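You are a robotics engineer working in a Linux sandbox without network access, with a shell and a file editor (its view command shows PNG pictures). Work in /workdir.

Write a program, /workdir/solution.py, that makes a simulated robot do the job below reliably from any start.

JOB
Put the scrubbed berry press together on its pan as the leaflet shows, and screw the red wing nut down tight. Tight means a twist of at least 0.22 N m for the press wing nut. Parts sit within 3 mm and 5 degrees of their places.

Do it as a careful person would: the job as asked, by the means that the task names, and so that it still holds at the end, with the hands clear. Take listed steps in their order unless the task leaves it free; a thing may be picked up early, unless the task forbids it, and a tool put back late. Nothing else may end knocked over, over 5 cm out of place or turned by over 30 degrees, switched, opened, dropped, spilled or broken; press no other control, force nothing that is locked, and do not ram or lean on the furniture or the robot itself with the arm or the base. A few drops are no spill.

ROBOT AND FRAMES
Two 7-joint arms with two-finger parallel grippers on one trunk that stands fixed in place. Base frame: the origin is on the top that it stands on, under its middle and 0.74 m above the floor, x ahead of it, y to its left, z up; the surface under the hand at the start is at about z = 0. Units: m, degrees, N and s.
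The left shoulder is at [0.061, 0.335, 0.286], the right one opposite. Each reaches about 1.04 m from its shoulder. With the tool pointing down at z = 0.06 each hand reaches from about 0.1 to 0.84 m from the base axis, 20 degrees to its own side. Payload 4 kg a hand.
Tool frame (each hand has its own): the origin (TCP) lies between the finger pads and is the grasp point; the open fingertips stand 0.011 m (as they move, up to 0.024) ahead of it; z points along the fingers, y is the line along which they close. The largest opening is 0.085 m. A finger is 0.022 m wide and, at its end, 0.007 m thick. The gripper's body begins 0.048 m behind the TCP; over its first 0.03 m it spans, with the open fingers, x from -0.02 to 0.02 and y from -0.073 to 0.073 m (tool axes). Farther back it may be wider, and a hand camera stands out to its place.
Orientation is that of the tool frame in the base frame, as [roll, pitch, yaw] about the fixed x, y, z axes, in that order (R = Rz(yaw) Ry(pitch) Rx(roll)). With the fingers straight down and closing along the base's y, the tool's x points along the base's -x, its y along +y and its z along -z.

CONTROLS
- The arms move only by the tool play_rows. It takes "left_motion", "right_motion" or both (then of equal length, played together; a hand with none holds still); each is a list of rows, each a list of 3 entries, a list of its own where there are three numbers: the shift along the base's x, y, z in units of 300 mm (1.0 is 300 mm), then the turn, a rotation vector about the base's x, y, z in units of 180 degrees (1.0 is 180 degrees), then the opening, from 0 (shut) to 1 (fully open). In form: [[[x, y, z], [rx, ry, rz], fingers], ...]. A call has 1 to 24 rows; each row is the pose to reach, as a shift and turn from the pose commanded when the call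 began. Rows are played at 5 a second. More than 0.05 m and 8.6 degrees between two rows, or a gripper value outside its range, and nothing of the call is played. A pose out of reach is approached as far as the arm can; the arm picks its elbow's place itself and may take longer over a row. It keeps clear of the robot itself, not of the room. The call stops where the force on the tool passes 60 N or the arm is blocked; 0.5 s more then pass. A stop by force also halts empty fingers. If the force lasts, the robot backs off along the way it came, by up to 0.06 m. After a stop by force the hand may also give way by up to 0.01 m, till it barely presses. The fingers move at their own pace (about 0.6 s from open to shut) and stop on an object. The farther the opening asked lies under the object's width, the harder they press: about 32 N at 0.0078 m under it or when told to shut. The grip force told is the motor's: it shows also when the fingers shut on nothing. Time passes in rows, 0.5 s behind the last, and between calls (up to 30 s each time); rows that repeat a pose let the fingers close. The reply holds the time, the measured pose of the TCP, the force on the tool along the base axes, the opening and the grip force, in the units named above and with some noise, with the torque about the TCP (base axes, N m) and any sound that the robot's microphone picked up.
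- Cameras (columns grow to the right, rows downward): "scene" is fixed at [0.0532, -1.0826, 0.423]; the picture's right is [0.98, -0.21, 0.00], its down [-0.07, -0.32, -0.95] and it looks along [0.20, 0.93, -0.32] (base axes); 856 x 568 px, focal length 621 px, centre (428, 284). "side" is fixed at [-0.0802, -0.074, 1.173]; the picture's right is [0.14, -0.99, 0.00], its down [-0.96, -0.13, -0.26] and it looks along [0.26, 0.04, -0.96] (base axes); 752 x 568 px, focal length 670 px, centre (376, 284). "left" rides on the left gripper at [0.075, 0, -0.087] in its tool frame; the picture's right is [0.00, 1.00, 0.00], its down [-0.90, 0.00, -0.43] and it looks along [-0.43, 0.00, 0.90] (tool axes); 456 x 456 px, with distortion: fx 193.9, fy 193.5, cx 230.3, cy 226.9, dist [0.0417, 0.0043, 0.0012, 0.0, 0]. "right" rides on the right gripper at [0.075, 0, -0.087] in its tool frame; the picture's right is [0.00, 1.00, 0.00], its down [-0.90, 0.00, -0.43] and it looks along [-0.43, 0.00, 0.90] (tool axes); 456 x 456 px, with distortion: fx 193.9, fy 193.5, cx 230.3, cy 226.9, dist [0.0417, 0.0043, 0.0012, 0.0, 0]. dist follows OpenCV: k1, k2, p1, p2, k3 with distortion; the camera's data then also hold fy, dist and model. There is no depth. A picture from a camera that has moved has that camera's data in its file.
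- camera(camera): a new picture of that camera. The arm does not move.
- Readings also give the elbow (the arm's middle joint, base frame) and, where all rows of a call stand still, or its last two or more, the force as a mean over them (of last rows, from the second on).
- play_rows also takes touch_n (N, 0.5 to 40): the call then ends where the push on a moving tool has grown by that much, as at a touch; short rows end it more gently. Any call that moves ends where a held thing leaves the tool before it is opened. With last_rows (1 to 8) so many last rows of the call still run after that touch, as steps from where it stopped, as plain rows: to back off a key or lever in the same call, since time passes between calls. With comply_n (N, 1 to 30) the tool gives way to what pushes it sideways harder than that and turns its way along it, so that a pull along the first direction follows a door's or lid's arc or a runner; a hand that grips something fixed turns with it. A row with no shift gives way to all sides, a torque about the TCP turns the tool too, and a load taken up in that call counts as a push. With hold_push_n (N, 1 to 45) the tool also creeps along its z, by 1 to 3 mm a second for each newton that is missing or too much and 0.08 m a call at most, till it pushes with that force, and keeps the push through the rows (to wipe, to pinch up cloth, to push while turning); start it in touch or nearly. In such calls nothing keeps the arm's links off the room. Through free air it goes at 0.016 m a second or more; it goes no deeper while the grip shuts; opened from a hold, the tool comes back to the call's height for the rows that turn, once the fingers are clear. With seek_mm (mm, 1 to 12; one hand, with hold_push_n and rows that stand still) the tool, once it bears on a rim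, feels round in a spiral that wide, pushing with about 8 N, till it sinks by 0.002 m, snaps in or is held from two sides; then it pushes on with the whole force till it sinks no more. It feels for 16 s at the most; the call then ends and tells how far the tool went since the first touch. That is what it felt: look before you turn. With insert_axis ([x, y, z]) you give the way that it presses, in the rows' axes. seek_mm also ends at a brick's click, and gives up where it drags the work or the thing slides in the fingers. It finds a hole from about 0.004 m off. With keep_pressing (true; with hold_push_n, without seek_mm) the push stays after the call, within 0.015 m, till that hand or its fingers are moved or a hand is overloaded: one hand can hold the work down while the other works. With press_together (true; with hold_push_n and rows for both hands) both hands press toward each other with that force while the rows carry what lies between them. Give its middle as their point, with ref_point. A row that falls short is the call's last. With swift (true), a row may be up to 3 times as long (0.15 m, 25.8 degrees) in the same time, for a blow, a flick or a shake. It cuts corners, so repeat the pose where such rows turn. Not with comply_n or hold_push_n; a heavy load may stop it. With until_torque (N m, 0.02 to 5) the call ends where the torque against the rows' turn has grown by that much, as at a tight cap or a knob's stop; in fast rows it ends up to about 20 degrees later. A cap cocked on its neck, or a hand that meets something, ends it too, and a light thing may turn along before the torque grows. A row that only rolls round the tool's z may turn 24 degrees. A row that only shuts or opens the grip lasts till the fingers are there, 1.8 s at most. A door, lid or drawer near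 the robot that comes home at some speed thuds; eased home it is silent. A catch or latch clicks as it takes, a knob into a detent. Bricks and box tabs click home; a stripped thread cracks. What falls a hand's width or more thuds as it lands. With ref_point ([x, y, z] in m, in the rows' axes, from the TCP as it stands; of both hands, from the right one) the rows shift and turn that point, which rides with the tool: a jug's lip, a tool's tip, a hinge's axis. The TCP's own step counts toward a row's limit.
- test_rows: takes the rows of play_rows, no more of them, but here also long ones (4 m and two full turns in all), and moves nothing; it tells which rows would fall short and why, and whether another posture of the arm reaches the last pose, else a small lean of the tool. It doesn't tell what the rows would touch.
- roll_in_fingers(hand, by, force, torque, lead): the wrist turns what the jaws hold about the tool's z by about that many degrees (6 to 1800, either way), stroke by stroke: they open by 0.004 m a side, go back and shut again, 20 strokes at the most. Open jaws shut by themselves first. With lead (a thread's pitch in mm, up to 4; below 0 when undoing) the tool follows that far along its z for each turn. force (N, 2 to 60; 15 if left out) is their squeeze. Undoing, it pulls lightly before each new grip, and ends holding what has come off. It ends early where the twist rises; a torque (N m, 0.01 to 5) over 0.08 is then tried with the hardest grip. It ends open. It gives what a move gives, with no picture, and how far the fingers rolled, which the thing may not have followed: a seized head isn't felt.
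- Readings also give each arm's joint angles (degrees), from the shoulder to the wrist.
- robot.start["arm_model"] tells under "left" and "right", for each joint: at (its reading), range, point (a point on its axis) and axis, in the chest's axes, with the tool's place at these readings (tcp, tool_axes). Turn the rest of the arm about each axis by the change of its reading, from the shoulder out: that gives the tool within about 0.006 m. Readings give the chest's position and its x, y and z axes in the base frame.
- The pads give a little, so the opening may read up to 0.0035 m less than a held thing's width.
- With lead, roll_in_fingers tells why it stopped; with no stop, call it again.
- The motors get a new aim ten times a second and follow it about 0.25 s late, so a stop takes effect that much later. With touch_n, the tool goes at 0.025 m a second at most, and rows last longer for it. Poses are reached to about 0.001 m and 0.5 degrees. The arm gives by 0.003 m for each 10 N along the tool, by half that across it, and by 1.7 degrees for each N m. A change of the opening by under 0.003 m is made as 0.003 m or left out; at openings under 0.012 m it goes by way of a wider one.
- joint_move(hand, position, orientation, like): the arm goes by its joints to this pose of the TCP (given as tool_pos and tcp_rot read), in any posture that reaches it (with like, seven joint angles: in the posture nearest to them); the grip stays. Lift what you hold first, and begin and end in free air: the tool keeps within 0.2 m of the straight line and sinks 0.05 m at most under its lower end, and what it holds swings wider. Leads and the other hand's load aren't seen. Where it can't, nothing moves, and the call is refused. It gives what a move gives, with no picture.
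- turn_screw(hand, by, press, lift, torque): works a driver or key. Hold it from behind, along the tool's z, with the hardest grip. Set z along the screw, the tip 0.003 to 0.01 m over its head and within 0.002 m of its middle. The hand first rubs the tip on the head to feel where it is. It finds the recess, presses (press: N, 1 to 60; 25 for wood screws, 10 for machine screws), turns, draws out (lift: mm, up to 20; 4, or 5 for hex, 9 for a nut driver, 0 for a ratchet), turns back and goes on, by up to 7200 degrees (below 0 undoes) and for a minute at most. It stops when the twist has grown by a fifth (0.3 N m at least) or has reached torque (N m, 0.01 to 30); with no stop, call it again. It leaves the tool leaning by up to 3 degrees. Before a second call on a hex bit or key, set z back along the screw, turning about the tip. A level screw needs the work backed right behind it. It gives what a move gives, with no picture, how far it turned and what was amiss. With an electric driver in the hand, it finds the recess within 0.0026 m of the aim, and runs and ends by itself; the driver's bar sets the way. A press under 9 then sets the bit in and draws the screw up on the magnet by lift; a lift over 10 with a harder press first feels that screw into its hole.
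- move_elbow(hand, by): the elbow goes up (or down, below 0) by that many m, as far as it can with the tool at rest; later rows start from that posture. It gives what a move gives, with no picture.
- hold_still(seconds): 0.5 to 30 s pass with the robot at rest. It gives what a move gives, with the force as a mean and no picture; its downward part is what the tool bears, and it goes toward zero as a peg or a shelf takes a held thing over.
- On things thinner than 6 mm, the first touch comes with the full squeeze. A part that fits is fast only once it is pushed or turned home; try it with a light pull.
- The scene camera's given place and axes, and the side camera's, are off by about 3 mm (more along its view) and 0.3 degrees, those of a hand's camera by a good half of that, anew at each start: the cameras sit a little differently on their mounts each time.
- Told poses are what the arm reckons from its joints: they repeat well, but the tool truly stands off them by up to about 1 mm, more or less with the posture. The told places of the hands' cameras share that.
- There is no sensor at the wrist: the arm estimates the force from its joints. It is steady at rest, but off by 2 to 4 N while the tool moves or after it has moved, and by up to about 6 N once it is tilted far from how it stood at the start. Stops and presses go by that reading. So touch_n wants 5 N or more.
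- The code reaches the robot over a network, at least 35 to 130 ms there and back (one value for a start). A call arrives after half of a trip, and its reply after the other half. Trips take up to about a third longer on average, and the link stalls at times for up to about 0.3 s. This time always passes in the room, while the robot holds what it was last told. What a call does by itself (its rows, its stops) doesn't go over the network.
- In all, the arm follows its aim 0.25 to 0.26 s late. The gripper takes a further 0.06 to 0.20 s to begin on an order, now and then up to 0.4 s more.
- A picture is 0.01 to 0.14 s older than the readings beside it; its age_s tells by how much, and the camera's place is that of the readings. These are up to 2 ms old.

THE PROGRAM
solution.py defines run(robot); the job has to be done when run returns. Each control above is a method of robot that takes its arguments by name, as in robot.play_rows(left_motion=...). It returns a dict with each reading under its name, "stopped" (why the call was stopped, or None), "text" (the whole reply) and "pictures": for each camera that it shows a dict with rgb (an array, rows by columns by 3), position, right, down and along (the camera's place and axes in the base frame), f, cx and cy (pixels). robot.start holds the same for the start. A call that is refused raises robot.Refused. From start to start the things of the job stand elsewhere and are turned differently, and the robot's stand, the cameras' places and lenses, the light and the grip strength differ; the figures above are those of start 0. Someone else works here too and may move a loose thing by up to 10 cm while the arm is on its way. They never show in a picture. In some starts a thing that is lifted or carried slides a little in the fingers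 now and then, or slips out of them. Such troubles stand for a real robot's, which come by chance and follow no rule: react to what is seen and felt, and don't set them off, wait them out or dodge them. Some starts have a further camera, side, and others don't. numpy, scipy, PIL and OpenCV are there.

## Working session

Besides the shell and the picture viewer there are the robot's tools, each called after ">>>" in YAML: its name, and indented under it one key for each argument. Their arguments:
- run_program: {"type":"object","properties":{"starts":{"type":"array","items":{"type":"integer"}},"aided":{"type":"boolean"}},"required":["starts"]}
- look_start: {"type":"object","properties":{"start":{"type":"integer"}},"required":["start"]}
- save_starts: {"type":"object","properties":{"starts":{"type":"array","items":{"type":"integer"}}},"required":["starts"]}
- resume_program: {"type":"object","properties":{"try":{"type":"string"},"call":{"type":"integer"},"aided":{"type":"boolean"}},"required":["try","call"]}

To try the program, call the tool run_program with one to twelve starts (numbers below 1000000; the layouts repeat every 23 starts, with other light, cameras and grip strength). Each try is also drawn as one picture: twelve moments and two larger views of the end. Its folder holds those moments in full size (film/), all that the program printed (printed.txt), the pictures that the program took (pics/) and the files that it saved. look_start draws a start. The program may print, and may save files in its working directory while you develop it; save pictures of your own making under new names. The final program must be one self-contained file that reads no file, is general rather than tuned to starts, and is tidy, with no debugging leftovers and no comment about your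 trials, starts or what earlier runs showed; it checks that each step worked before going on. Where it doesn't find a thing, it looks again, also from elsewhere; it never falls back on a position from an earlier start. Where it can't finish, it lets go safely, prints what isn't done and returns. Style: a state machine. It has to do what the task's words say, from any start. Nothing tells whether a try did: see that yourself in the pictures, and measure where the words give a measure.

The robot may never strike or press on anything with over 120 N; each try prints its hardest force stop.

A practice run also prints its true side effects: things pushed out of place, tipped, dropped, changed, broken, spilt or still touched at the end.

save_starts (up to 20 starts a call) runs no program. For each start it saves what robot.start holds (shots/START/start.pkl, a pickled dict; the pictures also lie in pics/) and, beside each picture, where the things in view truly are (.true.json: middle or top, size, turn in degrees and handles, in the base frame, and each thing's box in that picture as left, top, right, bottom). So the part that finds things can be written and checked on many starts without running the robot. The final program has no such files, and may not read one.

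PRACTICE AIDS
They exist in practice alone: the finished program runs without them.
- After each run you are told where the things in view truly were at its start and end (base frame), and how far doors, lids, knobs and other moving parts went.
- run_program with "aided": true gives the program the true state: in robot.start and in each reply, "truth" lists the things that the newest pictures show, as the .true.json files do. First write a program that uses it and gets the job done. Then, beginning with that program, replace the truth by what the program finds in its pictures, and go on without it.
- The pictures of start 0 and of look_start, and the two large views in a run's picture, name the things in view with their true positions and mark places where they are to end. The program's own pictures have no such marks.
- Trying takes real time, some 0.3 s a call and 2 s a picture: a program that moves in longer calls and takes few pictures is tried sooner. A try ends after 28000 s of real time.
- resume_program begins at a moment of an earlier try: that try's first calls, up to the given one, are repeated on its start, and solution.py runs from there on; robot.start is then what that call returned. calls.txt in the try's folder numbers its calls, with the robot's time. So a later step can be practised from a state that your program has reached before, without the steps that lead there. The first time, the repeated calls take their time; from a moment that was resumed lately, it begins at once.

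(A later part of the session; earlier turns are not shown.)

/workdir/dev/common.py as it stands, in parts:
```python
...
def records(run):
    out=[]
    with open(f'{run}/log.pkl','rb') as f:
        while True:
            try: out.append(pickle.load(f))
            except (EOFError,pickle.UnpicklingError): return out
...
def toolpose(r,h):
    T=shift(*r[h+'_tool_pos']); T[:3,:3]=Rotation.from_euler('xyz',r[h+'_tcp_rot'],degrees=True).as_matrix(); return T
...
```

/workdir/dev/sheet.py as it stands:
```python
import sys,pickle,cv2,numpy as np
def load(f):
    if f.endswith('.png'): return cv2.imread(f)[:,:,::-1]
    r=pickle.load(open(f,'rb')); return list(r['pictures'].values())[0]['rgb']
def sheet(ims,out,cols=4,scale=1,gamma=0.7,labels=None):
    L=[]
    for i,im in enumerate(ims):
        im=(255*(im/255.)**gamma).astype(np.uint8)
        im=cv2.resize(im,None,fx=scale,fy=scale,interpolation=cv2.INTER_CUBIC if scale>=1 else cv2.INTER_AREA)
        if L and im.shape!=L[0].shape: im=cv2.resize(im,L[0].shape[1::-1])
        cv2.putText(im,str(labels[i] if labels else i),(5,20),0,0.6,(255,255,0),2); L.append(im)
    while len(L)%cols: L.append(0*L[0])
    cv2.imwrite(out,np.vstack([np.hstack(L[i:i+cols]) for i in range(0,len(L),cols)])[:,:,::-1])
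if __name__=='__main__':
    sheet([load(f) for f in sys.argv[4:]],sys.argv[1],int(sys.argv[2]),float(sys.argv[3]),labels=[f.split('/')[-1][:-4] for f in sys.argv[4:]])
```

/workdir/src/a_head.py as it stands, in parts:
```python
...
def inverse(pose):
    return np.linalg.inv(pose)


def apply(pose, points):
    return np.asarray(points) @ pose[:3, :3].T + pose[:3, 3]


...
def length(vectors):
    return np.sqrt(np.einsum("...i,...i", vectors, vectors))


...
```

>>> run_program:
  starts: [0,1,3,4,5,10,13,20]
  aided: true

```text
start 0: the program ran to its end; ended at 1300 s after 712 calls; force stops 0; side effects: none; picture: runs/013_start0/film.png
truly, at the start (base frame, m): outlet strainer middle [0.116, -0.115, 0.018], turned -11.0 degrees; drain plate middle [0.23, -0.389, 0.01], turned -20.0 degrees; wooden press plate middle [0.192, -0.564, 0.015], turned 39.0 degrees; spacer block middle [0.468, -0.235, 0.011], turned -9.0 degrees; spacer block middle [0.437, -0.318, 0.011], turned -116.0 degrees; spacer block middle [0.349, -0.556, 0.011], turned -2.0 degrees; thrust collar middle [0.143, -0.203, 0.005], turned 23.0 degrees; oak stave middle [0.197, 0.141, 0.054], turned -98.0 degrees; oak stave middle [0.243, 0.135, 0.054], turned -98.0 degrees; oak stave middle [0.288, 0.128, 0.054], turned -98.0 degrees; oak stave middle [0.334, 0.122, 0.054], turned -98.0 degrees; oak stave middle [0.188, 0.076, 0.054], turned -98.0 degrees; oak stave middle [0.234, 0.069, 0.054], turned -98.0 degrees; oak stave middle [0.279, 0.063, 0.054], turned -98.0 degrees; oak stave middle [0.325, 0.057, 0.054], turned -98.0 degrees; basket hoop middle [0.286, 0.307, 0.022], turned -79.0 degrees
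truly, at the end (base frame, m): outlet strainer middle [0.226, -0.125, 0.061], turned 124.0 degrees; drain plate middle [0.315, -0.126, 0.065], turned -25.0 degrees; wooden press plate middle [0.316, -0.125, 0.074], turned 131.0 degrees; spacer block middle [0.315, -0.125, 0.144], turned 6.0 degrees; spacer block middle [0.315, -0.126, 0.1], turned -74.0 degrees; spacer block middle [0.315, -0.125, 0.122], turned 74.0 degrees; thrust collar middle [0.315, -0.124, 0.16], turned 85.0 degrees; oak stave middle [0.282, -0.074, 0.095], turned -116.0 degrees; oak stave middle [0.315, -0.073, 0.103], turned -180.0 degrees; oak stave middle [0.351, -0.162, 0.103], turned 45.0 degrees; oak stave middle [0.315, -0.181, 0.103], turned 180.0 degrees; oak stave middle [0.322, -0.045, 0.068], turned 84.0 degrees; oak stave middle [0.369, -0.118, 0.105], turned -90.0 degrees; oak stave middle [0.278, -0.162, 0.103], turned -45.0 degrees; oak stave middle [0.264, -0.123, 0.103], turned 90.0 degrees; basket hoop middle [0.302, -0.155, 0.135], turned 117.0 degrees

start 1: the program ran to its end; ended at 132 s after 61 calls; force stops 0; side effects: berry strainer is still touched; picture: runs/013_start1/film.png
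truly, at the start (base frame, m): outlet strainer middle [0.199, -0.27, 0.018], turned 151.0 degrees; drain plate middle [0.257, -0.413, 0.01], turned -34.0 degrees; wooden press plate middle [0.227, -0.573, 0.015], turned -120.0 degrees; spacer block middle [0.497, -0.352, 0.011], turned 105.0 degrees; spacer block middle [0.441, -0.19, 0.011], turned -91.0 degrees; spacer block middle [0.332, -0.292, 0.011], turned 60.0 degrees; thrust collar middle [0.581, -0.35, 0.005], turned -69.0 degrees; oak stave middle [0.124, 0.108, 0.054], turned -91.0 degrees; oak stave middle [0.17, 0.107, 0.054], turned -91.0 degrees; oak stave middle [0.216, 0.107, 0.054], turned -91.0 degrees; oak stave middle [0.262, 0.106, 0.054], turned -91.0 degrees; oak stave middle [0.123, 0.042, 0.054], turned -91.0 degrees; oak stave middle [0.169, 0.041, 0.054], turned -91.0 degrees; oak stave middle [0.215, 0.041, 0.054], turned -91.0 degrees; oak stave middle [0.261, 0.04, 0.054], turned -91.0 degrees; basket hoop middle [0.367, 0.343, 0.022], turned -69.0 degrees
truly, at the end (base frame, m): outlet strainer middle [0.199, -0.27, 0.285], turned 151.0 degrees; drain plate middle [0.257, -0.413, 0.01], turned -34.0 degrees; wooden press plate middle [0.227, -0.573, 0.015], turned -120.0 degrees; spacer block middle [0.497, -0.352, 0.011], turned 105.0 degrees; spacer block middle [0.441, -0.19, 0.011], turned -91.0 degrees; spacer block middle [0.332, -0.292, 0.011], turned 60.0 degrees; thrust collar middle [0.581, -0.35, 0.005], turned -69.0 degrees; oak stave middle [0.124, 0.108, 0.054], turned -91.0 degrees; oak stave middle [0.17, 0.107, 0.054], turned -91.0 degrees; oak stave middle [0.216, 0.107, 0.054], turned -91.0 degrees; oak stave middle [0.262, 0.106, 0.054], turned -91.0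 degrees; oak stave middle [0.123, 0.042, 0.054], turned -91.0 degrees; oak stave middle [0.169, 0.041, 0.054], turned -91.0 degrees; oak stave middle [0.215, 0.041, 0.054], turned -91.0 degrees; oak stave middle [0.261, 0.04, 0.054], turned -91.0 degrees; basket hoop middle [0.367, 0.343, 0.022], turned -69.0 degrees

start 3: the program ran to its end; ended at 499 s after 257 calls; force stops 0; side effects: berry stave5 is still touched; picture: runs/013_start3/film.png
truly, at the start (base frame, m): outlet strainer middle [0.439, -0.308, 0.018], turned 55.0 degrees; drain plate middle [0.152, -0.012, 0.01], turned 16.0 degrees; wooden press plate middle [0.274, -0.279, 0.015], turned 176.0 degrees; spacer block middle [0.447, -0.162, 0.011], turned -21.0 degrees; spacer block middle [0.104, -0.127, 0.011], turned 95.0 degrees; spacer block middle [0.345, -0.518, 0.011], turned -53.0 degrees; thrust collar middle [0.194, -0.165, 0.005], turned 70.0 degrees; oak stave middle [0.327, 0.184, 0.054], turned -76.0 degrees; oak stave middle [0.372, 0.195, 0.054], turned -76.0 degrees; oak stave middle [0.417, 0.205, 0.054], turned -76.0 degrees; oak stave middle [0.461, 0.216, 0.054], turned -76.0 degrees; oak stave middle [0.343, 0.12, 0.054], turned -76.0 degrees; oak stave middle [0.387, 0.13, 0.054], turned -76.0 degrees; oak stave middle [0.432, 0.141, 0.054], turned -76.0 degrees; oak stave middle [0.477, 0.152, 0.054], turned -76.0 degrees; basket hoop middle [0.31, 0.385, 0.022], turned -127.0 degrees
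truly, at the end (base frame, m): outlet strainer middle [0.226, -0.075, 0.061], turned -50.0 degrees; drain plate middle [0.315, -0.075, 0.065], turned 16.0 degrees; wooden press plate middle [0.315, -0.074, 0.074], turned -168.0 degrees; spacer block middle [0.315, -0.075, 0.1], turned 10.0 degrees; spacer block middle [0.315, -0.074, 0.144], turned 19.0 degrees; spacer block middle [0.316, -0.075, 0.122], turned 21.0 degrees; thrust collar middle [0.194, -0.165, 0.005], turned 70.0 degrees; oak stave middle [0.327, 0.184, 0.054], turned -76.0 degrees; oak stave middle [0.372, 0.195, 0.054], turned -76.0 degrees; oak stave middle [0.416, 0.205, 0.054], turned -76.0 degrees; oak stave middle [0.461, 0.216, 0.054], turned -76.0 degrees; oak stave middle [0.26, -0.069, 0.104], turned -90.0 degrees; oak stave middle [0.277, -0.113, 0.268], turned -44.0 degrees; oak stave middle [0.432, 0.141, 0.054], turned -76.0 degrees; oak stave middle [0.477, 0.152, 0.054], turned -76.0 degrees; basket hoop middle [0.31, 0.385, 0.022], turned -127.0 degrees

start 4: the program ran to its end; ended at 916 s after 514 calls; force stops 0; side effects: none; picture: runs/013_start4/film.png
truly, at the start (base frame, m): outlet strainer middle [0.279, -0.146, 0.018], turned 86.0 degrees; drain plate middle [0.117, -0.125, 0.01], turned 106.0 degrees; wooden press plate middle [0.377, -0.184, 0.015], turned -141.0 degrees; spacer block middle [0.473, 0.007, 0.011], turned 174.0 degrees; spacer block middle [0.095, 0.064, 0.011], turned 90.0 degrees; spacer block middle [0.652, -0.042, 0.011], turned -65.0 degrees; thrust collar middle [0.276, -0.002, 0.005], turned 159.0 degrees; oak stave middle [0.351, 0.402, 0.054], turned -122.0 degrees; oak stave middle [0.39, 0.377, 0.054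], turned -122.0 degrees; oak stave middle [0.429, 0.353, 0.054], turned -122.0 degrees; oak stave middle [0.468, 0.328, 0.054], turned -122.0 degrees; oak stave middle [0.316, 0.346, 0.054], turned -122.0 degrees; oak stave middle [0.355, 0.322, 0.054], turned -122.0 degrees; oak stave middle [0.394, 0.297, 0.054], turned -122.0 degrees; oak stave middle [0.433, 0.273, 0.054], turned -122.0 degrees; basket hoop middle [0.202, 0.58, 0.022], turned -35.0 degrees
truly, at the end (base frame, m): outlet strainer middle [0.226, 0.175, 0.061], turned -124.0 degrees; drain plate middle [0.315, 0.176, 0.065], turned 62.0 degrees; wooden press plate middle [0.314, 0.176, 0.074], turned -123.0 degrees; spacer block middle [0.314, 0.175, 0.1], turned -170.0 degrees; spacer block middle [0.315, 0.175, 0.144], turned 63.0 degrees; spacer block middle [0.315, 0.176, 0.122], turned -17.0 degrees; thrust collar middle [0.316, 0.174, 0.16], turned -140.0 degrees; oak stave middle [0.272, 0.211, 0.111], turned -134.0 degrees; oak stave middle [0.315, 0.231, 0.103], turned -180.0 degrees; oak stave middle [0.368, 0.175, 0.103], turned -90.0 degrees; oak stave middle [0.352, 0.138, 0.103], turned -135.0 degrees; oak stave middle [0.369, 0.116, 0.068], turned 134.0 degrees; oak stave middle [0.276, 0.136, 0.103], turned -45.0 degrees; oak stave middle [0.359, 0.252, 0.07], turned -119.0 degrees; oak stave middle [0.256, 0.174, 0.103], turned -90.0 degrees; basket hoop middle [0.31, 0.177, 0.161], turned -88.0 degrees

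start 5: the program ran to its end; ended at 1225 s after 632 calls; force stops 0; side effects: none; picture: runs/013_start5/film.png
truly, at the start (base frame, m): outlet strainer middle [0.477, 0.059, 0.018], turned 63.0 degrees; drain plate middle [0.06, -0.195, 0.01], turned 84.0 degrees; wooden press plate middle [0.369, -0.35, 0.015], turned 43.0 degrees; spacer block middle [0.333, -0.186, 0.011], turned -112.0 degrees; spacer block middle [0.189, 0.001, 0.011], turned -167.0 degrees; spacer block middle [0.229, -0.1, 0.011], turned -179.0 degrees; thrust collar middle [0.418, -0.112, 0.005], turned 163.0 degrees; oak stave middle [0.334, 0.313, 0.054], turned -92.0 degrees; oak stave middle [0.38, 0.312, 0.054], turned -92.0 degrees; oak stave middle [0.426, 0.31, 0.054], turned -92.0 degrees; oak stave middle [0.472, 0.309, 0.054], turned -92.0 degrees; oak stave middle [0.332, 0.247, 0.054], turned -92.0 degrees; oak stave middle [0.378, 0.246, 0.054], turned -92.0 degrees; oak stave middle [0.424, 0.244, 0.054], turned -92.0 degrees; oak stave middle [0.47, 0.243, 0.054], turned -92.0 degrees; basket hoop middle [0.207, 0.549, 0.022], turned 119.0 degrees
truly, at the end (base frame, m): outlet strainer middle [0.226, 0.075, 0.061], turned -132.0 degrees; drain plate middle [0.314, 0.075, 0.065], turned 9.0 degrees; wooden press plate middle [0.315, 0.075, 0.074], turned 73.0 degrees; spacer block middle [0.315, 0.075, 0.1], turned -116.0 degrees; spacer block middle [0.315, 0.074, 0.144], turned 84.0 degrees; spacer block middle [0.315, 0.074, 0.122], turned 116.0 degrees; thrust collar middle [0.315, 0.074, 0.16], turned 54.0 degrees; oak stave middle [0.315, 0.131, 0.103], turned 0.0 degrees; oak stave middle [0.355, 0.114, 0.103], turned -45.0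 degrees; oak stave middle [0.371, 0.075, 0.103], turned 90.0 degrees; oak stave middle [0.333, 0.013, 0.101], turned -168.0 degrees; oak stave middle [0.275, 0.115, 0.103], turned -135.0 degrees; oak stave middle [0.354, 0.037, 0.103], turned 45.0 degrees; oak stave middle [0.278, 0.038, 0.103], turned 135.0 degrees; oak stave middle [0.259, 0.075, 0.103], turned -91.0 degrees; basket hoop middle [0.315, 0.074, 0.155], turned 90.0 degrees

start 10: the program ran to its end; ended at 757 s after 409 calls; force stops 0; side effects: none; picture: runs/013_start10/film.png
truly, at the start (base frame, m): outlet strainer middle [0.147, 0.054, 0.018], turned 105.0 degrees; drain plate middle [0.172, -0.156, 0.01], turned 8.0 degrees; wooden press plate middle [0.241, -0.555, 0.015], turned 115.0 degrees; spacer block middle [0.547, -0.33, 0.011], turned 154.0 degrees; spacer block middle [0.297, -0.365, 0.011], turned -140.0 degrees; spacer block middle [0.188, -0.379, 0.011], turned -70.0 degrees; thrust collar middle [0.43, -0.474, 0.005], turned 125.0 degrees; oak stave middle [0.174, 0.215, 0.054], turned -91.0 degrees; oak stave middle [0.22, 0.214, 0.054], turned -91.0 degrees; oak stave middle [0.266, 0.213, 0.054], turned -91.0 degrees; oak stave middle [0.312, 0.212, 0.054], turned -91.0 degrees; oak stave middle [0.173, 0.149, 0.054], turned -91.0 degrees; oak stave middle [0.219, 0.148, 0.054], turned -91.0 degrees; oak stave middle [0.265, 0.147, 0.054], turned -91.0 degrees; oak stave middle [0.311, 0.146, 0.054], turned -91.0 degrees; basket hoop middle [0.403, 0.333, 0.022], turned 87.0 degrees
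truly, at the end (base frame, m): outlet strainer middle [0.224, -0.074, 0.061], turned -79.0 degrees; drain plate middle [0.315, -0.075, 0.065], turned 8.0 degrees; wooden press plate middle [0.315, -0.074, 0.074], turned -155.0 degrees; spacer block middle [0.314, -0.075, 0.1], turned -145.0 degrees; spacer block middle [0.314, -0.074, 0.122], turned -108.0 degrees; spacer block middle [0.315, -0.074, 0.144], turned -70.0 degrees; thrust collar middle [0.43, -0.474, 0.005], turned 125.0 degrees; oak stave middle [0.174, 0.215, 0.054], turned -91.0 degrees; oak stave middle [0.298, 0.003, 0.069], turned 101.0 degrees; oak stave middle [0.355, -0.036, 0.103], turned -45.0 degrees; oak stave middle [0.385, -0.024, 0.069], turned 36.0 degrees; oak stave middle [0.259, -0.075, 0.103], turned -90.0 degrees; oak stave middle [0.275, -0.115, 0.103], turned 135.0 degrees; oak stave middle [0.354, -0.115, 0.103], turned -135.0 degrees; oak stave middle [0.312, -0.133, 0.104], turned 0.0 degrees; basket hoop middle [0.403, 0.333, 0.022], turned 87.0 degrees

start 13: the program ran to its end; ended at 636 s after 346 calls; force stops 0; side effects: berry stave2 is still touched; picture: runs/013_start13/film.png
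truly, at the start (base frame, m): outlet strainer middle [0.306, -0.182, 0.018], turned 107.0 degrees; drain plate middle [0.112, -0.042, 0.01], turned 174.0 degrees; wooden press plate middle [0.45, -0.373, 0.015], turned 157.0 degrees; spacer block middle [0.444, -0.016, 0.011], turned -30.0 degrees; spacer block middle [0.365, -0.251, 0.011], turned 69.0 degrees; spacer block middle [0.535, -0.183, 0.011], turned -177.0 degrees; thrust collar middle [0.459, -0.172, 0.005], turned -4.0 degrees; oak stave middle [0.222, 0.337, 0.054], turned -99.0 degrees; oak stave middle [0.267, 0.33, 0.054], turned -99.0 degrees; oak stave middle [0.312, 0.322, 0.054], turned -99.0 degrees; oak stave middle [0.358, 0.315, 0.054], turned -99.0 degrees; oak stave middle [0.211, 0.272, 0.054], turned -99.0 degrees; oak stave middle [0.257, 0.265, 0.054], turned -99.0 degrees; oak stave middle [0.302, 0.257, 0.054], turned -99.0 degrees; oak stave middle [0.347, 0.25, 0.054], turned -99.0 degrees; basket hoop middle [0.254, 0.488, 0.022], turned -21.0 degrees
truly, at the end (base frame, m): outlet strainer middle [0.225, 0.074, 0.061], turned -55.0 degrees; drain plate middle [0.315, 0.075, 0.065], turned 143.0 degrees; wooden press plate middle [0.316, 0.075, 0.074], turned -141.0 degrees; spacer block middle [0.315, 0.075, 0.144], turned -15.0 degrees; spacer block middle [0.315, 0.075, 0.122], turned 100.0 degrees; spacer block middle [0.315, 0.075, 0.1], turned -135.0 degrees; thrust collar middle [0.459, -0.172, 0.005], turned -4.0 degrees; oak stave middle [0.222, 0.337, 0.054], turned -99.0 degrees; oak stave middle [0.267, 0.33, 0.054], turned -99.0 degrees; oak stave middle [0.51, 0.429, 0.465], turned -101.0 degrees; oak stave middle [0.358, 0.315, 0.054], turned -99.0 degrees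; oak stave middle [0.401, 0.066, 0.069], turned -7.0 degrees; oak stave middle [0.26, 0.075, 0.103], turned -90.0 degrees; oak stave middle [0.315, 0.019, 0.103], turned 0.0 degrees; oak stave middle [0.284, -0.008, 0.07], turned 70.0 degrees; basket hoop middle [0.254, 0.488, 0.022], turned -21.0 degrees

start 20: the program ran to its end; ended at 1053 s after 571 calls; force stops 0; side effects: none; picture: runs/013_start20/film.png
truly, at the start (base frame, m): outlet strainer middle [0.256, -0.198, 0.018], turned 45.0 degrees; drain plate middle [0.149, -0.038, 0.01], turned -16.0 degrees; wooden press plate middle [0.162, -0.182, 0.015], turned -162.0 degrees; spacer block middle [0.28, -0.032, 0.011], turned 119.0 degrees; spacer block middle [0.427, -0.004, 0.011], turned 65.0 degrees; spacer block middle [0.387, -0.215, 0.011], turned 126.0 degrees; thrust collar middle [0.53, -0.123, 0.005], turned 131.0 degrees; oak stave middle [0.272, 0.402, 0.054], turned -94.0 degrees; oak stave middle [0.317, 0.399, 0.054], turned -94.0 degrees; oak stave middle [0.363, 0.396, 0.054], turned -94.0 degrees; oak stave middle [0.409, 0.392, 0.054], turned -94.0 degrees; oak stave middle [0.267, 0.336, 0.054], turned -94.0 degrees; oak stave middle [0.313, 0.333, 0.054], turned -94.0 degrees; oak stave middle [0.359, 0.33, 0.054], turned -94.0 degrees; oak stave middle [0.405, 0.327, 0.054], turned -94.0 degrees; basket hoop middle [0.418, 0.62, 0.022], turned -35.0 degrees
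truly, at the end (base frame, m): outlet strainer middle [0.226, 0.174, 0.061], turned -165.0 degrees; drain plate middle [0.315, 0.174, 0.065], turned -63.0 degrees; wooden press plate middle [0.316, 0.174, 0.074], turned 150.0 degrees; spacer block middle [0.315, 0.174, 0.1], turned 75.0 degrees; spacer block middle [0.314, 0.175, 0.122], turned -148.0 degrees; spacer block middle [0.314, 0.175, 0.144], turned -88.0 degrees; thrust collar middle [0.316, 0.175, 0.16], turned -67.0 degrees; oak stave middle [0.22, 0.224, 0.076], turned 77.0 degrees; oak stave middle [0.303, 0.373, 0.027], turned -174.0 degrees; oak stave middle [0.326, 0.255, 0.075], turned 108.0 degrees; oak stave middle [0.355, 0.136, 0.103], turned -135.0 degrees; oak stave middle [0.258, 0.174, 0.103], turned -90.0 degrees; oak stave middle [0.275, 0.136, 0.103], turned -45.0 degrees; oak stave middle [0.316, 0.119, 0.103], turned 180.0 degrees; oak stave middle [0.371, 0.175, 0.103], turned -92.0 degrees; basket hoop middle [0.315, 0.176, 0.155], turned -90.0 degrees
```

```bash
cd /workdir; for s in 3 10; do echo == $s; grep -v -E '^$|^   #|^      pan' runs/013_start$s/printed.txt | grep -v -E '^  File|^    |^Traceback' | awk '/CHOOSE stave/{f=1} f' | cut -c1-150 | head -80; done; grep -v -E '^$|^   #|^      pan' runs/013_start1/printed.txt | tail -n +9| cut -c1-200 | head -20
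```

```text
== 3
@187 CHOOSE stave 6 right grip 0 slant 0 cost 0.7 [342.9, 118.8] cpu 46
@191 sight stave True [0.69, 94.0] [-0.6, 0.5] err [-0.6, -0.6, -0.5] tilt 0
@193 sight stave True [0.72, 96.0] [-0.1, -0.2] err [-0.7, -0.8, -0.5] tilt 0
@195 sight stave True [0.77, 96.0] [0.3, -1.3] err [-0.4, -2.1, -0.5] tilt 0
@202 inhand [3.1, -0.5, -2.1] -1.4 0.75 err [1.5, -0.8, -1.8] tilt 0
@206 inhand [-0.2, 0.3, 0.0] -0.2 0.77 err [2.1, 0.4, -2.3] tilt 1
@210 release stave off [0.1, 0.2, 1.8]
@214 sight stave True [0.82, 96.0] [-0.3, -0.3] err [-0.4, -0.0, -0.1] tilt 0
@215 CHOOSE stave 7 right grip 0 slant 0 cost 0.6 [387.7, 129.6] cpu 49
@218 sight stave True [0.7, 94.0] [-0.5, 0.5] err [0.2, 0.1, -0.5] tilt 0
@220 sight stave True [0.67, 96.0] [-0.4, -0.0] err [-0.2, 0.1, -0.5] tilt 0
@222 sight stave True [0.78, 96.0] [0.2, -0.5] err [0.0, -0.5, -0.5] tilt 0
@229 inhand [-1.4, -0.8, -1.9] -7.0 0.78 err [-2.4, -0.8, -1.4] tilt 0
@232 inhand [1.6, -0.2, -4.8] -4.4 0.7 err [-0.9, -1.0, -6.5] tilt 7
@237 SEEK None
@239 SEEK None
Setback in insert: the stave did not go home
@245 inhand [0.2, 0.1, 2.8] 4.0 0.81 err [-0.3, -0.7, 2.2] tilt 11
@247 inhand [0.8, -0.0, -7.0] -0.6 0.71 err [0.4, -1.1, -4.7] tilt 8
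@252 SEEK None
@254 SEEK None
Setback in insert: the stave did not go home
Setback in carry: no way to the seat of the stave
Setback in carry: no way to the seat of the stave
Setback in carry: no way to the seat of the stave
Setback in carry: no way to the seat of the stave
Setback in carry: no way to the seat of the stave
Setback in carry: no way to the seat of the stave
Setback in carry: no way to the seat of the stave
Setback in carry: no way to the seat of the stave
cpu 49.322592943
== 10
@210 CHOOSE stave 6 right grip 0 slant 0 cost 0.7 [172.9, 149.1] cpu 46
@214 sight stave True [0.73, 94.0] [-1.0, -0.2] err [-1.1, -0.1, -0.5] tilt 0
@216 sight stave True [0.57, 96.0] [0.0, 3.0] err [-1.1, 2.9, -0.5] tilt 0
@218 sight stave True [0.77, 96.0] [0.2, -2.5] err [-0.9, 0.4, -0.5] tilt 0
@225 inhand [-1.0, -0.3, 1.5] 0.3 0.8 err [-0.9, -0.6, 1.7] tilt 0
@229 inhand [0.0, 0.1, 0.0] 0.0 0.79 err [0.0, -0.9, 1.9] tilt 1
@231 release stave off [0.3, -0.2, -1.5]
@235 sight stave True [0.88, 96.0] [-0.1, -0.4] err [-1.1, 0.4, -0.4] tilt 0
@236 CHOOSE stave 7 right grip 0 slant 0 cost 0.8 [218.9, 148.1] cpu 48
@239 sight stave True [0.71, 94.0] [-0.6, -0.5] err [-0.7, -0.4, -0.5] tilt 0
@241 sight stave True [0.59, 96.0] [-0.4, 2.4] err [-1.1, 2.0, -0.5] tilt 0
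@243 sight stave True [0.72, 96.0] [-0.1, -0.1] err [-1.2, 1.9, -0.5] tilt 0
@250 inhand [-1.8, -0.2, 0.8] -0.6 0.76 err [-0.5, -0.8, 0.8] tilt 0
@254 inhand [-0.8, -0.0, 0.6] 0.9 0.85 err [-1.1, -0.5, 1.2] tilt 1
@258 release stave off [-0.7, 0.2, -1.0]
@262 sight stave True [0.84, 96.0] [-0.3, 0.3] err [0.2, 0.8, -0.5] tilt 0
@263 CHOOSE stave 8 right grip 1 slant 0 cost 0.8 [310.9, 145.9] cpu 50
@267 sight stave True [0.85, 96.0] [0.2, 0.1] err [0.1, 0.0, -0.5] tilt 0
@269 sight stave True [0.83, 96.0] [-0.1, -0.3] err [-0.0, -0.3, -0.5] tilt 0
@271 sight stave True [0.84, 96.0] [0.4, 4.2] err [0.3, 3.9, -0.5] tilt 0
@278 inhand [2.4, -0.3, 0.7] 0.5 0.83 err [-1.1, -1.0, 1.9] tilt 0
@282 inhand [0.2, -0.0, -0.6] -0.2 0.84 err [-0.5, -1.0, 1.0] tilt 1
@285 release stave off [-0.6, -0.0, -1.4]
@289 sight stave True [0.88, 98.0] [-0.3, -0.1] err [0.1, 0.1, -0.2] tilt 0
@290 CHOOSE stave 9 right grip 0 slant 0 cost 0.8 [264.9, 147.0] cpu 52
@293 sight stave True [0.63, 94.0] [-0.5, -0.5] err [-0.6, -0.5, -0.5] tilt 0
@295 sight stave True [0.57, 96.0] [-0.3, 0.8] err [-0.9, 0.3, -0.5] tilt 0
@297 sight stave True [0.78, 96.0] [-0.0, 0.0] err [-1.0, 0.3, -0.5] tilt 0
@303 inhand [-0.9, -0.3, 2.0] 0.4 0.85 err [-1.0, -0.8, 1.9] tilt 0
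@307 inhand [-0.2, -0.1, 0.3] 0.1 0.85 err [-0.9, -1.2, 2.5] tilt 1
@309 release stave off [-0.5, -0.9, -2.4]
@313 sight stave True [0.81, 96.0] [0.0, -0.0] err [-0.4, 0.8, -0.4] tilt 0
@314 CHOOSE stave 10 right grip 1 slant 0 cost 0.8 [312.4, 211.9] cpu 53
@318 sight stave True [0.84, 96.0] [-0.6, -0.0] err [-0.2, -0.2, -0.5] tilt 0
@320 sight stave True [0.82, 96.0] [0.3, 0.2] err [0.1, 0.1, -0.5] tilt 0
@322 sight stave True [0.85, 96.0] [0.2, 0.9] err [0.3, 1.0, -0.5] tilt 0
@329 inhand [-9.6, 0.2, -2.0] -6.8 0.69 err [-10.3, -0.4, -1.7] tilt 0
@333 inhand [3.9, -0.5, -2.8] 1.1 0.81 err [-6.4, -0.3, -5.1] tilt 6
@338 SEEK None
@340 SEEK None
@341 release stave off [2.6, 2.7, 6.6]
@345 sight stave True [0.43, 68.0] [1.4, -4.0]
@346 CHOOSE stave 11 right grip 1 slant 0 cost 0.7 [266.4, 213.0] cpu 54
@349 sight stave True [0.83, 96.0] [-0.8, -0.3] err [-0.4, -0.3, -0.5] tilt 0
@351 sight stave True [0.81, 96.0] [0.9, -0.2] err [0.5, -0.5, -0.5] tilt 0
@353 sight stave True [0.85, 96.0] [-0.0, 1.3] err [0.5, 0.8, -0.5] tilt 0
@360 inhand [0.0, -0.1, 0.9] 0.4 0.84 err [-0.6, -0.6, 1.2] tilt 0
@362 inhand [0.1, -0.1, -0.2] 0.0 0.88 err [-1.4, -0.8, 0.9] tilt 0
@366 release stave off [-0.2, 0.2, -0.9]
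@370 sight stave True [0.87, 73.0] [0.5, -0.3] err [0.3, 0.2, 0.0] tilt 0
@371 CHOOSE stave 12 right grip 1 slant 0 cost 0.8 [220.4, 214.0] cpu 55
@374 sight stave True [0.82, 96.0] [-0.5, -0.6] err [-0.1, -0.6, -0.5] tilt 0
@376 sight stave True [0.82, 96.0] [0.5, 0.5] err [0.4, -0.1, -0.5] tilt 0
@378 sight stave True [0.86, 96.0] [0.1, 0.9] err [0.5, 0.8, -0.5] tilt 0
@384 inhand [-7.5, -0.2, -0.3] -8.6 0.61 err [-7.8, -0.3, 0.0] tilt 0
@388 inhand [5.2, -0.5, 6.6] 10.5 0.79 err [-2.2, -1.2, 6.2] tilt 8
@392 release stave off [0.0, 0.0, 6.9]
@396 sight stave True [0.37, 69.0] [3.5, 2.2]
@397 CHOOSE stave 13 right grip 2 slant 0 cost 0.7 [174.4, 215.1] cpu 56
@402 sight stave False [0.28, 88.0] [0.0, 0.0] err [0.4, 0.1, -0.5] tilt 0
@409 found stave []
Setback in search: the stave was not found
cpu 56.097103577
@37 CHOOSE strainer 0 left grip 1 slant 0 cost 0.7 [198.7, -270.5] cpu 32
@43 sight strainer True [0.46, 57.0] [-0.5, 0.2] err [-0.8, -0.3, -1.5] tilt 0
@45 sight strainer True [0.49, 81.0] [0.3, 0.1] err [-0.5, -0.2, -1.5] tilt 0
@47 sight strainer True [0.58, 94.0] [-2.1, -1.3] err [-2.6, -1.5, -1.5] tilt 0
Setback in carry: joint_move was refused: it found no way there; nothing moved
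Setback in carry: joint_move was refused: it found no way there; nothing moved
Setback in carry: joint_move was refused: it found no way there; nothing moved
Setback in carry: joint_move was refused: it found no way there; nothing moved
Setback in carry: joint_move was refused: it found no way there; nothing moved
Setback in carry: joint_move was refused: it found no way there; nothing moved
Setback in carry: joint_move was refused: it found no way there; nothing moved
Setback in carry: joint_move was refused: it found no way there; nothing moved
Setback in carry: joint_move was refused: it found no way there; nothing moved
Setback in carry: joint_move was refused: it found no way there; nothing moved
cpu 32.883114912
```

```bash
cd /workdir && cat > dev/held.py <<'E'
"""troubles by the truth (aided runs): slides in the hand, slips, moved things"""
from common import *
for run in sys.argv[1:]:
    print('==',run); last=None; i=-1; prev=None
    for (n,kw,r) in records(run):
        if n=='note': continue
        i+=1
        if not isinstance(r,dict) or 'left_tool_pos' not in r or 'truth' not in r: continue
        if 'left the tool' in (r.get('stopped') or ''):
            h='left' if 'left hand' in r['stopped'] else 'right'
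            print(i,'SLIP',last and last[0],r[h+'_tool_pos'],n,r['stopped'][:20],[(t['centre'],t['tilt']) for t in r['truth'] if last and t['name']==last[0] and length(np.array(t['centre'][:2])-r[h+'_tool_pos'][:2])<0.04], 'sound' in r['text'] and r['text'][-100:])
        held=False
        for h in('left','right'):
            if r[h+'_grip_force']>10 and r[h+'_gripper_width']>0.002:
                held=True
                T=toolpose(r,h); t=min(r['truth'],key=lambda t:length(np.array(t['centre'])-T[:3,3]))
                p=apply(inverse(T),t['centre'])*1e3
                if last is None: last=t['name'],p,r[h+'_gripper_width'],T[2,3]
                elif last[0]==t['name'] and length((p-last[1])[[0,2]])>2.3:
                    print(i,n[:5],t['name'],'slid',np.round(p-last[1],1),'tilt',t['tilt'],'z',round(last[3],3),round(T[2,3],3),'down',np.round(T[2,:3]*-1,2),'w',last[2],r[h+'_gripper_width'],kw.get('touch_n',''),kw.get('seek_mm','')); last=t['name'],p,r[h+'_gripper_width'],T[2,3]
                else: last=(*last[:3],T[2,3])
        if not held:
            if prev is not None and last is None:
                for t in r['truth']:
                    same=[u for u in prev['truth'] if u['name']==t['name']]
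                    if same and len(same)==len([u for u in r['truth'] if u['name']==t['name']]):
                        d=min(length(np.array(u['centre'])-t['centre']) for u in same)
                        if d>0.008:
                            h='left' if 'left_motion' in kw or kw.get('hand')=='left' else 'right'
                            o=min(same,key=lambda u:length(np.array(u['centre'])-t['centre']))
                            print(i,n[:5],'MOVED',t['name'],o['centre'],t['centre'],round(d,3),'yaw',o['yaw'],t['yaw'],'tilt',t['tilt'],'tool',prev[h+'_tool_pos'],r[h+'_tool_pos'])
            last=None
        prev=r
E
python3 dev/held.py runs/013_start* runs/012_start4 runs/012_start0 2>&1 | cut -c1-220
```

```text
== runs/013_start0
149 SLIP spacer block [0.4696, -0.2412, 0.0651] play_rows stopped in row 5 (ri [([0.468, -0.235, 0.011], 0)] False
161 play_ MOVED spacer block [0.468, -0.235, 0.011] [0.503, -0.305, 0.011] 0.078 yaw -8.0 -10.0 tilt 0 tool [0.4694, -0.2414, 0.1346] [0.4694, -0.2414, 0.0694]
235 joint oak stave slid [-1.   0.9  2.1] tilt 0 z 0.31 0.312 down [0.   0.01 1.  ] w 0.0099 0.0099  
236 joint oak stave slid [0.9 1.6 4.7] tilt 0 z 0.312 0.31 down [-0.  0.  1.] w 0.0099 0.0099  
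371 play_ oak stave slid [-2.8 -0.2 -0.1] tilt 11 z 0.18 0.17 down [-0.24  0.    0.97] w 0.0099 0.0099 8.0 
401 play_ oak stave slid [ 1.2  0.2 -2.6] tilt 0 z 0.164 0.152 down [ 0.37 -0.01  0.93] w 0.0099 0.0099  4
416 play_ oak stave slid [ 6.5  0.7 16.5] tilt 1 z 0.104 0.144 down [0.34 0.   0.94] w 0.0099 0.0099  
419 play_ oak stave slid [ -1.8  -0.8 -34.2] tilt 44 z 0.31 0.212 down [ 0.35 -0.    0.94] w 0.0099 0.0099  
421 play_ oak stave slid [ -3.4   0.4 -11.3] tilt 70 z 0.212 0.183 down [0.51 0.01 0.86] w 0.0099 0.0099  
427 play_ oak stave slid [0.7 0.7 2.2] tilt 65 z 0.167 0.167 down [ 0.53 -0.01  0.85] w 0.0099 0.0099  
457 play_ basket hoop slid [ 1.5 -0.3 -2. ] tilt 10 z 0.205 0.19 down [0.34 0.01 0.94] w 0.0035 0.0035 8.0 
503 play_ oak stave slid [-0.8 -0.7 40.3] tilt 3 z 0.032 0.072 down [ 0. -0.  1.] w 0.0304 0.0304  
504 play_ oak stave slid [  1.2  -0.1 238.1] tilt 3 z 0.072 0.31 down [ 0. -0.  1.] w 0.0304 0.0304  
521 SLIP None [0.3087, -0.1329, 0.2383] play_rows stopped in row 3 (ri [] False
528 play_ MOVED oak stave [0.257, -0.133, 0.105] [0.264, -0.123, 0.103] 0.012 yaw 90.0 90.0 tilt 8 tool [0.31, -0.1319, 0.2376] [0.31, -0.132, 0.2375]
528 play_ MOVED basket hoop [0.318, -0.128, 0.164] [0.303, -0.156, 0.136] 0.042 yaw 89.0 106.0 tilt 46 tool [0.31, -0.1319, 0.2376] [0.31, -0.132, 0.2375]
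== runs/013_start1
== runs/013_start10
40 play_ MOVED outlet strainer [0.147, 0.054, 0.018] [0.112, 0.017, 0.018] 0.051 yaw 105.0 99.0 tilt 0 tool [0.1469, 0.0552, 0.135] [0.1463, 0.0544, 0.0857]
338 play_ oak stave slid [-0.7  1.3 -3. ] tilt 6 z 0.166 0.162 down [ 0.27 -0.01  0.96] w 0.0099 0.0099  4
340 play_ oak stave slid [ 0.1 -0.5 -4.2] tilt 8 z 0.161 0.157 down [ 0.27 -0.01  0.96] w 0.0099 0.0099  4
== runs/013_start13
58 play_ outlet strainer slid [2.2 0.1 0.9] tilt 10 z 0.102 0.09 down [ 0.12 -0.    0.99] w 0.0244 0.0244 8.0 
127 SLIP spacer block [0.5367, -0.189, 0.0651] play_rows stopped in row 5 (ri [([0.53, -0.192, 0.011], 0)] False
221 play_ oak stave slid [-0.2 -0.3  3.8] tilt 0 z 0.148 0.31 down [ 0. -0.  1.] w 0.01 0.01  
278 joint oak stave slid [0.1 1.  3.7] tilt 31 z 0.31 0.376 down [-0.03  0.4   0.92] w 0.01 0.01  
318 play_ oak stave slid [-2.3 -0.5  1.5] tilt 8 z 0.178 0.169 down [ 0.15 -0.    0.99] w 0.01 0.01 8.0 
319 play_ oak stave slid [-2.  -0.3 -3.2] tilt 6 z 0.169 0.162 down [0.15 0.   0.99] w 0.01 0.0104  4
== runs/013_start20
333 play_ oak stave slid [ 2.6  0.8 -2. ] tilt 10 z 0.164 0.163 down [-0.11  0.01  0.99] w 0.0099 0.0099  4
338 play_ oak stave slid [ 2.6 -0.1 -4.7] tilt 18 z 0.31 0.206 down [-0.11  0.    0.99] w 0.0099 0.0099  
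373 play_ oak stave slid [-10.5   0.3 -29.6] tilt 3 z 0.179 0.148 down [0.33 0.01 0.94] w 0.0099 0.0099 8.0 
376 play_ MOVED oak stave [0.271, 0.402, 0.054] [0.307, 0.368, 0.036] 0.053 yaw -94.0 -177.0 tilt 88 tool [0.3171, 0.2312, 0.1756] [0.3174, 0.2313, 0.2053]
378 play_ MOVED oak stave [0.307, 0.368, 0.036] [0.303, 0.373, 0.027] 0.011 yaw -177.0 -174.0 tilt 90 tool [0.3174, 0.2313, 0.2053] [0.32, 0.2323, 0.3107]
398 play_ oak stave slid [ 1.3  0.2 -2. ] tilt 1 z 0.182 0.18 down [0.59 0.   0.8 ] w 0.0099 0.0099  
399 play_ oak stave slid [-3.2 -0.4 -2.6] tilt 1 z 0.18 0.176 down [0.59 0.   0.81] w 0.0099 0.0099  
400 play_ oak stave slid [-14.    0.2 -15.3] tilt 12 z 0.176 0.149 down [ 0.58 -0.    0.81] w 0.0099 0.0099 8.0 
471 play_ oak stave slid [-0.5 -0.2 39.7] tilt 0 z 0.032 0.072 down [-0. -0.  1.] w 0.0304 0.0304  
472 play_ oak stave slid [ -1.1  -1.3 237.9] tilt 0 z 0.072 0.309 down [-0.01 -0.    1.  ] w 0.0304 0.0304  
532 play_ thrust collar slid [ 2.4 -1.1 -1.2] tilt 0 z 0.194 0.194 down [0.01 0.01 1.  ] w 0.0317 0.0304  
== runs/013_start3
237 play_ oak stave slid [-1.9 -1.3 -2.9] tilt 10 z 0.165 0.162 down [-0.21  0.01  0.98] w 0.0101 0.0101  4
239 play_ oak stave slid [ 1.4 -1.2 -3.1] tilt 12 z 0.161 0.159 down [-0.22  0.02  0.98] w 0.0101 0.0109  4
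252 play_ oak stave slid [ 1.9  1.9 -2.6] tilt 10 z 0.16 0.157 down [-0.14 -0.01  0.99] w 0.0109 0.0101  4
255 play_ oak stave slid [ 0.4 -0.4 -2.5] tilt 12 z 0.155 0.154 down [-0.14 -0.01  0.99] w 0.0101 0.0101 8.0 
== runs/013_start4
293 play_ oak stave slid [-0.5  0.1 -2.7] tilt 0 z 0.181 0.178 down [-0.01 -0.01  1.  ] w 0.0101 0.0101  4
488 play_ oak stave slid [-0.6  0.1 40.2] tilt 90 z 0.031 0.072 down [-0. -0.  1.] w 0.0302 0.0302  
489 play_ oak stave slid [  0.5  -1.1 238.9] tilt 90 z 0.072 0.31 down [-0. -0.  1.] w 0.0302 0.0302  
490 joint oak stave slid [410.9 203.8 -33.9] tilt 5 z 0.31 0.311 down [ 0.01 -0.    1.  ] w 0.0302 0.0302  
506 SLIP basket hoop [0.3117, 0.1703, 0.2385] play_rows stopped in row 2 (ri [([0.31, 0.177, 0.161], 5)] False
== runs/013_start5
271 play_ oak stave slid [-2.  -0.8 -2.2] tilt 7 z 0.165 0.164 down [-0.18 -0.01  0.98] w 0.01 0.01  4
275 joint oak stave slid [ 2.4  0.2 -0.8] tilt 10 z 0.311 0.31 down [-0.17 -0.01  0.99] w 0.01 0.01  
276 play_ oak stave slid [10.3 -0.1 -5.1] tilt 32 z 0.31 0.208 down [-0.17 -0.01  0.99] w 0.01 0.01  
287 play_ oak stave slid [ 3.2  0.  -3.3] tilt 35 z 0.157 0.151 down [-0.07 -0.04  1.  ] w 0.01 0.01  4
288 play_ oak stave slid [ 1.7  0.7 -2.7] tilt 39 z 0.151 0.148 down [-0.07 -0.04  1.  ] w 0.01 0.01 8.0 
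340 play_ oak stave slid [-1.8  0.4 -1.5] tilt 8 z 0.165 0.164 down [-0.19  0.    0.98] w 0.01 0.01  4
357 play_ oak stave slid [ 1.1  0.7 -2.1] tilt 8 z 0.162 0.162 down [-0.13  0.02  0.99] w 0.01 0.01 8.0 
384 play_ oak stave slid [ 0.6 -0.3 -2.7] tilt 9 z 0.16 0.159 down [-0.14 -0.01  0.99] w 0.01 0.01  4
418 play_ oak stave slid [-1.8 -0.2 -1.5] tilt 11 z 0.162 0.162 down [-0.21  0.    0.98] w 0.01 0.01 8.0 
556 play_ oak stave slid [-3.2  0.5 40.3] tilt 55 z 0.031 0.072 down [-0. -0.  1.] w 0.0303 0.0303  
557 play_ oak stave slid [  0.8  -1.  239. ] tilt 55 z 0.072 0.31 down [ 0. -0.  1.] w 0.0303 0.0303  
558 joint oak stave slid [278.1 271.3  -0.2] tilt 55 z 0.31 0.31 down [ 0.01 -0.    1.  ] w 0.0303 0.0303  
577 play_ thrust collar slid [ 2.5 -3.9 -4.2] tilt 0 z 0.22 0.215 down [0.02 0.   1.  ] w 0.0303 0.0303  
584 play_ thrust collar slid [ 2.5 -2.1 -1. ] tilt 0 z 0.212 0.211 down [-0.01  0.01  1.  ] w 0.0303 0.0303  
592 play_ thrust collar slid [ 2.  -1.6 -1.1] tilt 0 z 0.206 0.205 down [-0.01  0.01  1.  ] w 0.0303 0.0303  
600 play_ thrust collar slid [ 2.4 -2.2 -1. ] tilt 0 z 0.2 0.199 down [-0.01  0.01  1.  ] w 0.0303 0.0303  
608 play_ thrust collar slid [ 5.1 -1.8 -1.4] tilt 0 z 0.194 0.192 down [-0.  0.  1.] w 0.0314 0.0311  
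== runs/012_start4
42 play_ MOVED outlet strainer [0.279, -0.146, 0.018] [0.361, -0.096, 0.018] 0.096 yaw 86.0 81.0 tilt 0 tool [0.2786, -0.1394, 0.1347] [0.2784, -0.1399, 0.0427]
== runs/012_start0
158 SLIP spacer block [0.4398, -0.3237, 0.0647] play_rows stopped in row 5 (ri [([0.438, -0.32, 0.011], 0)] False
```

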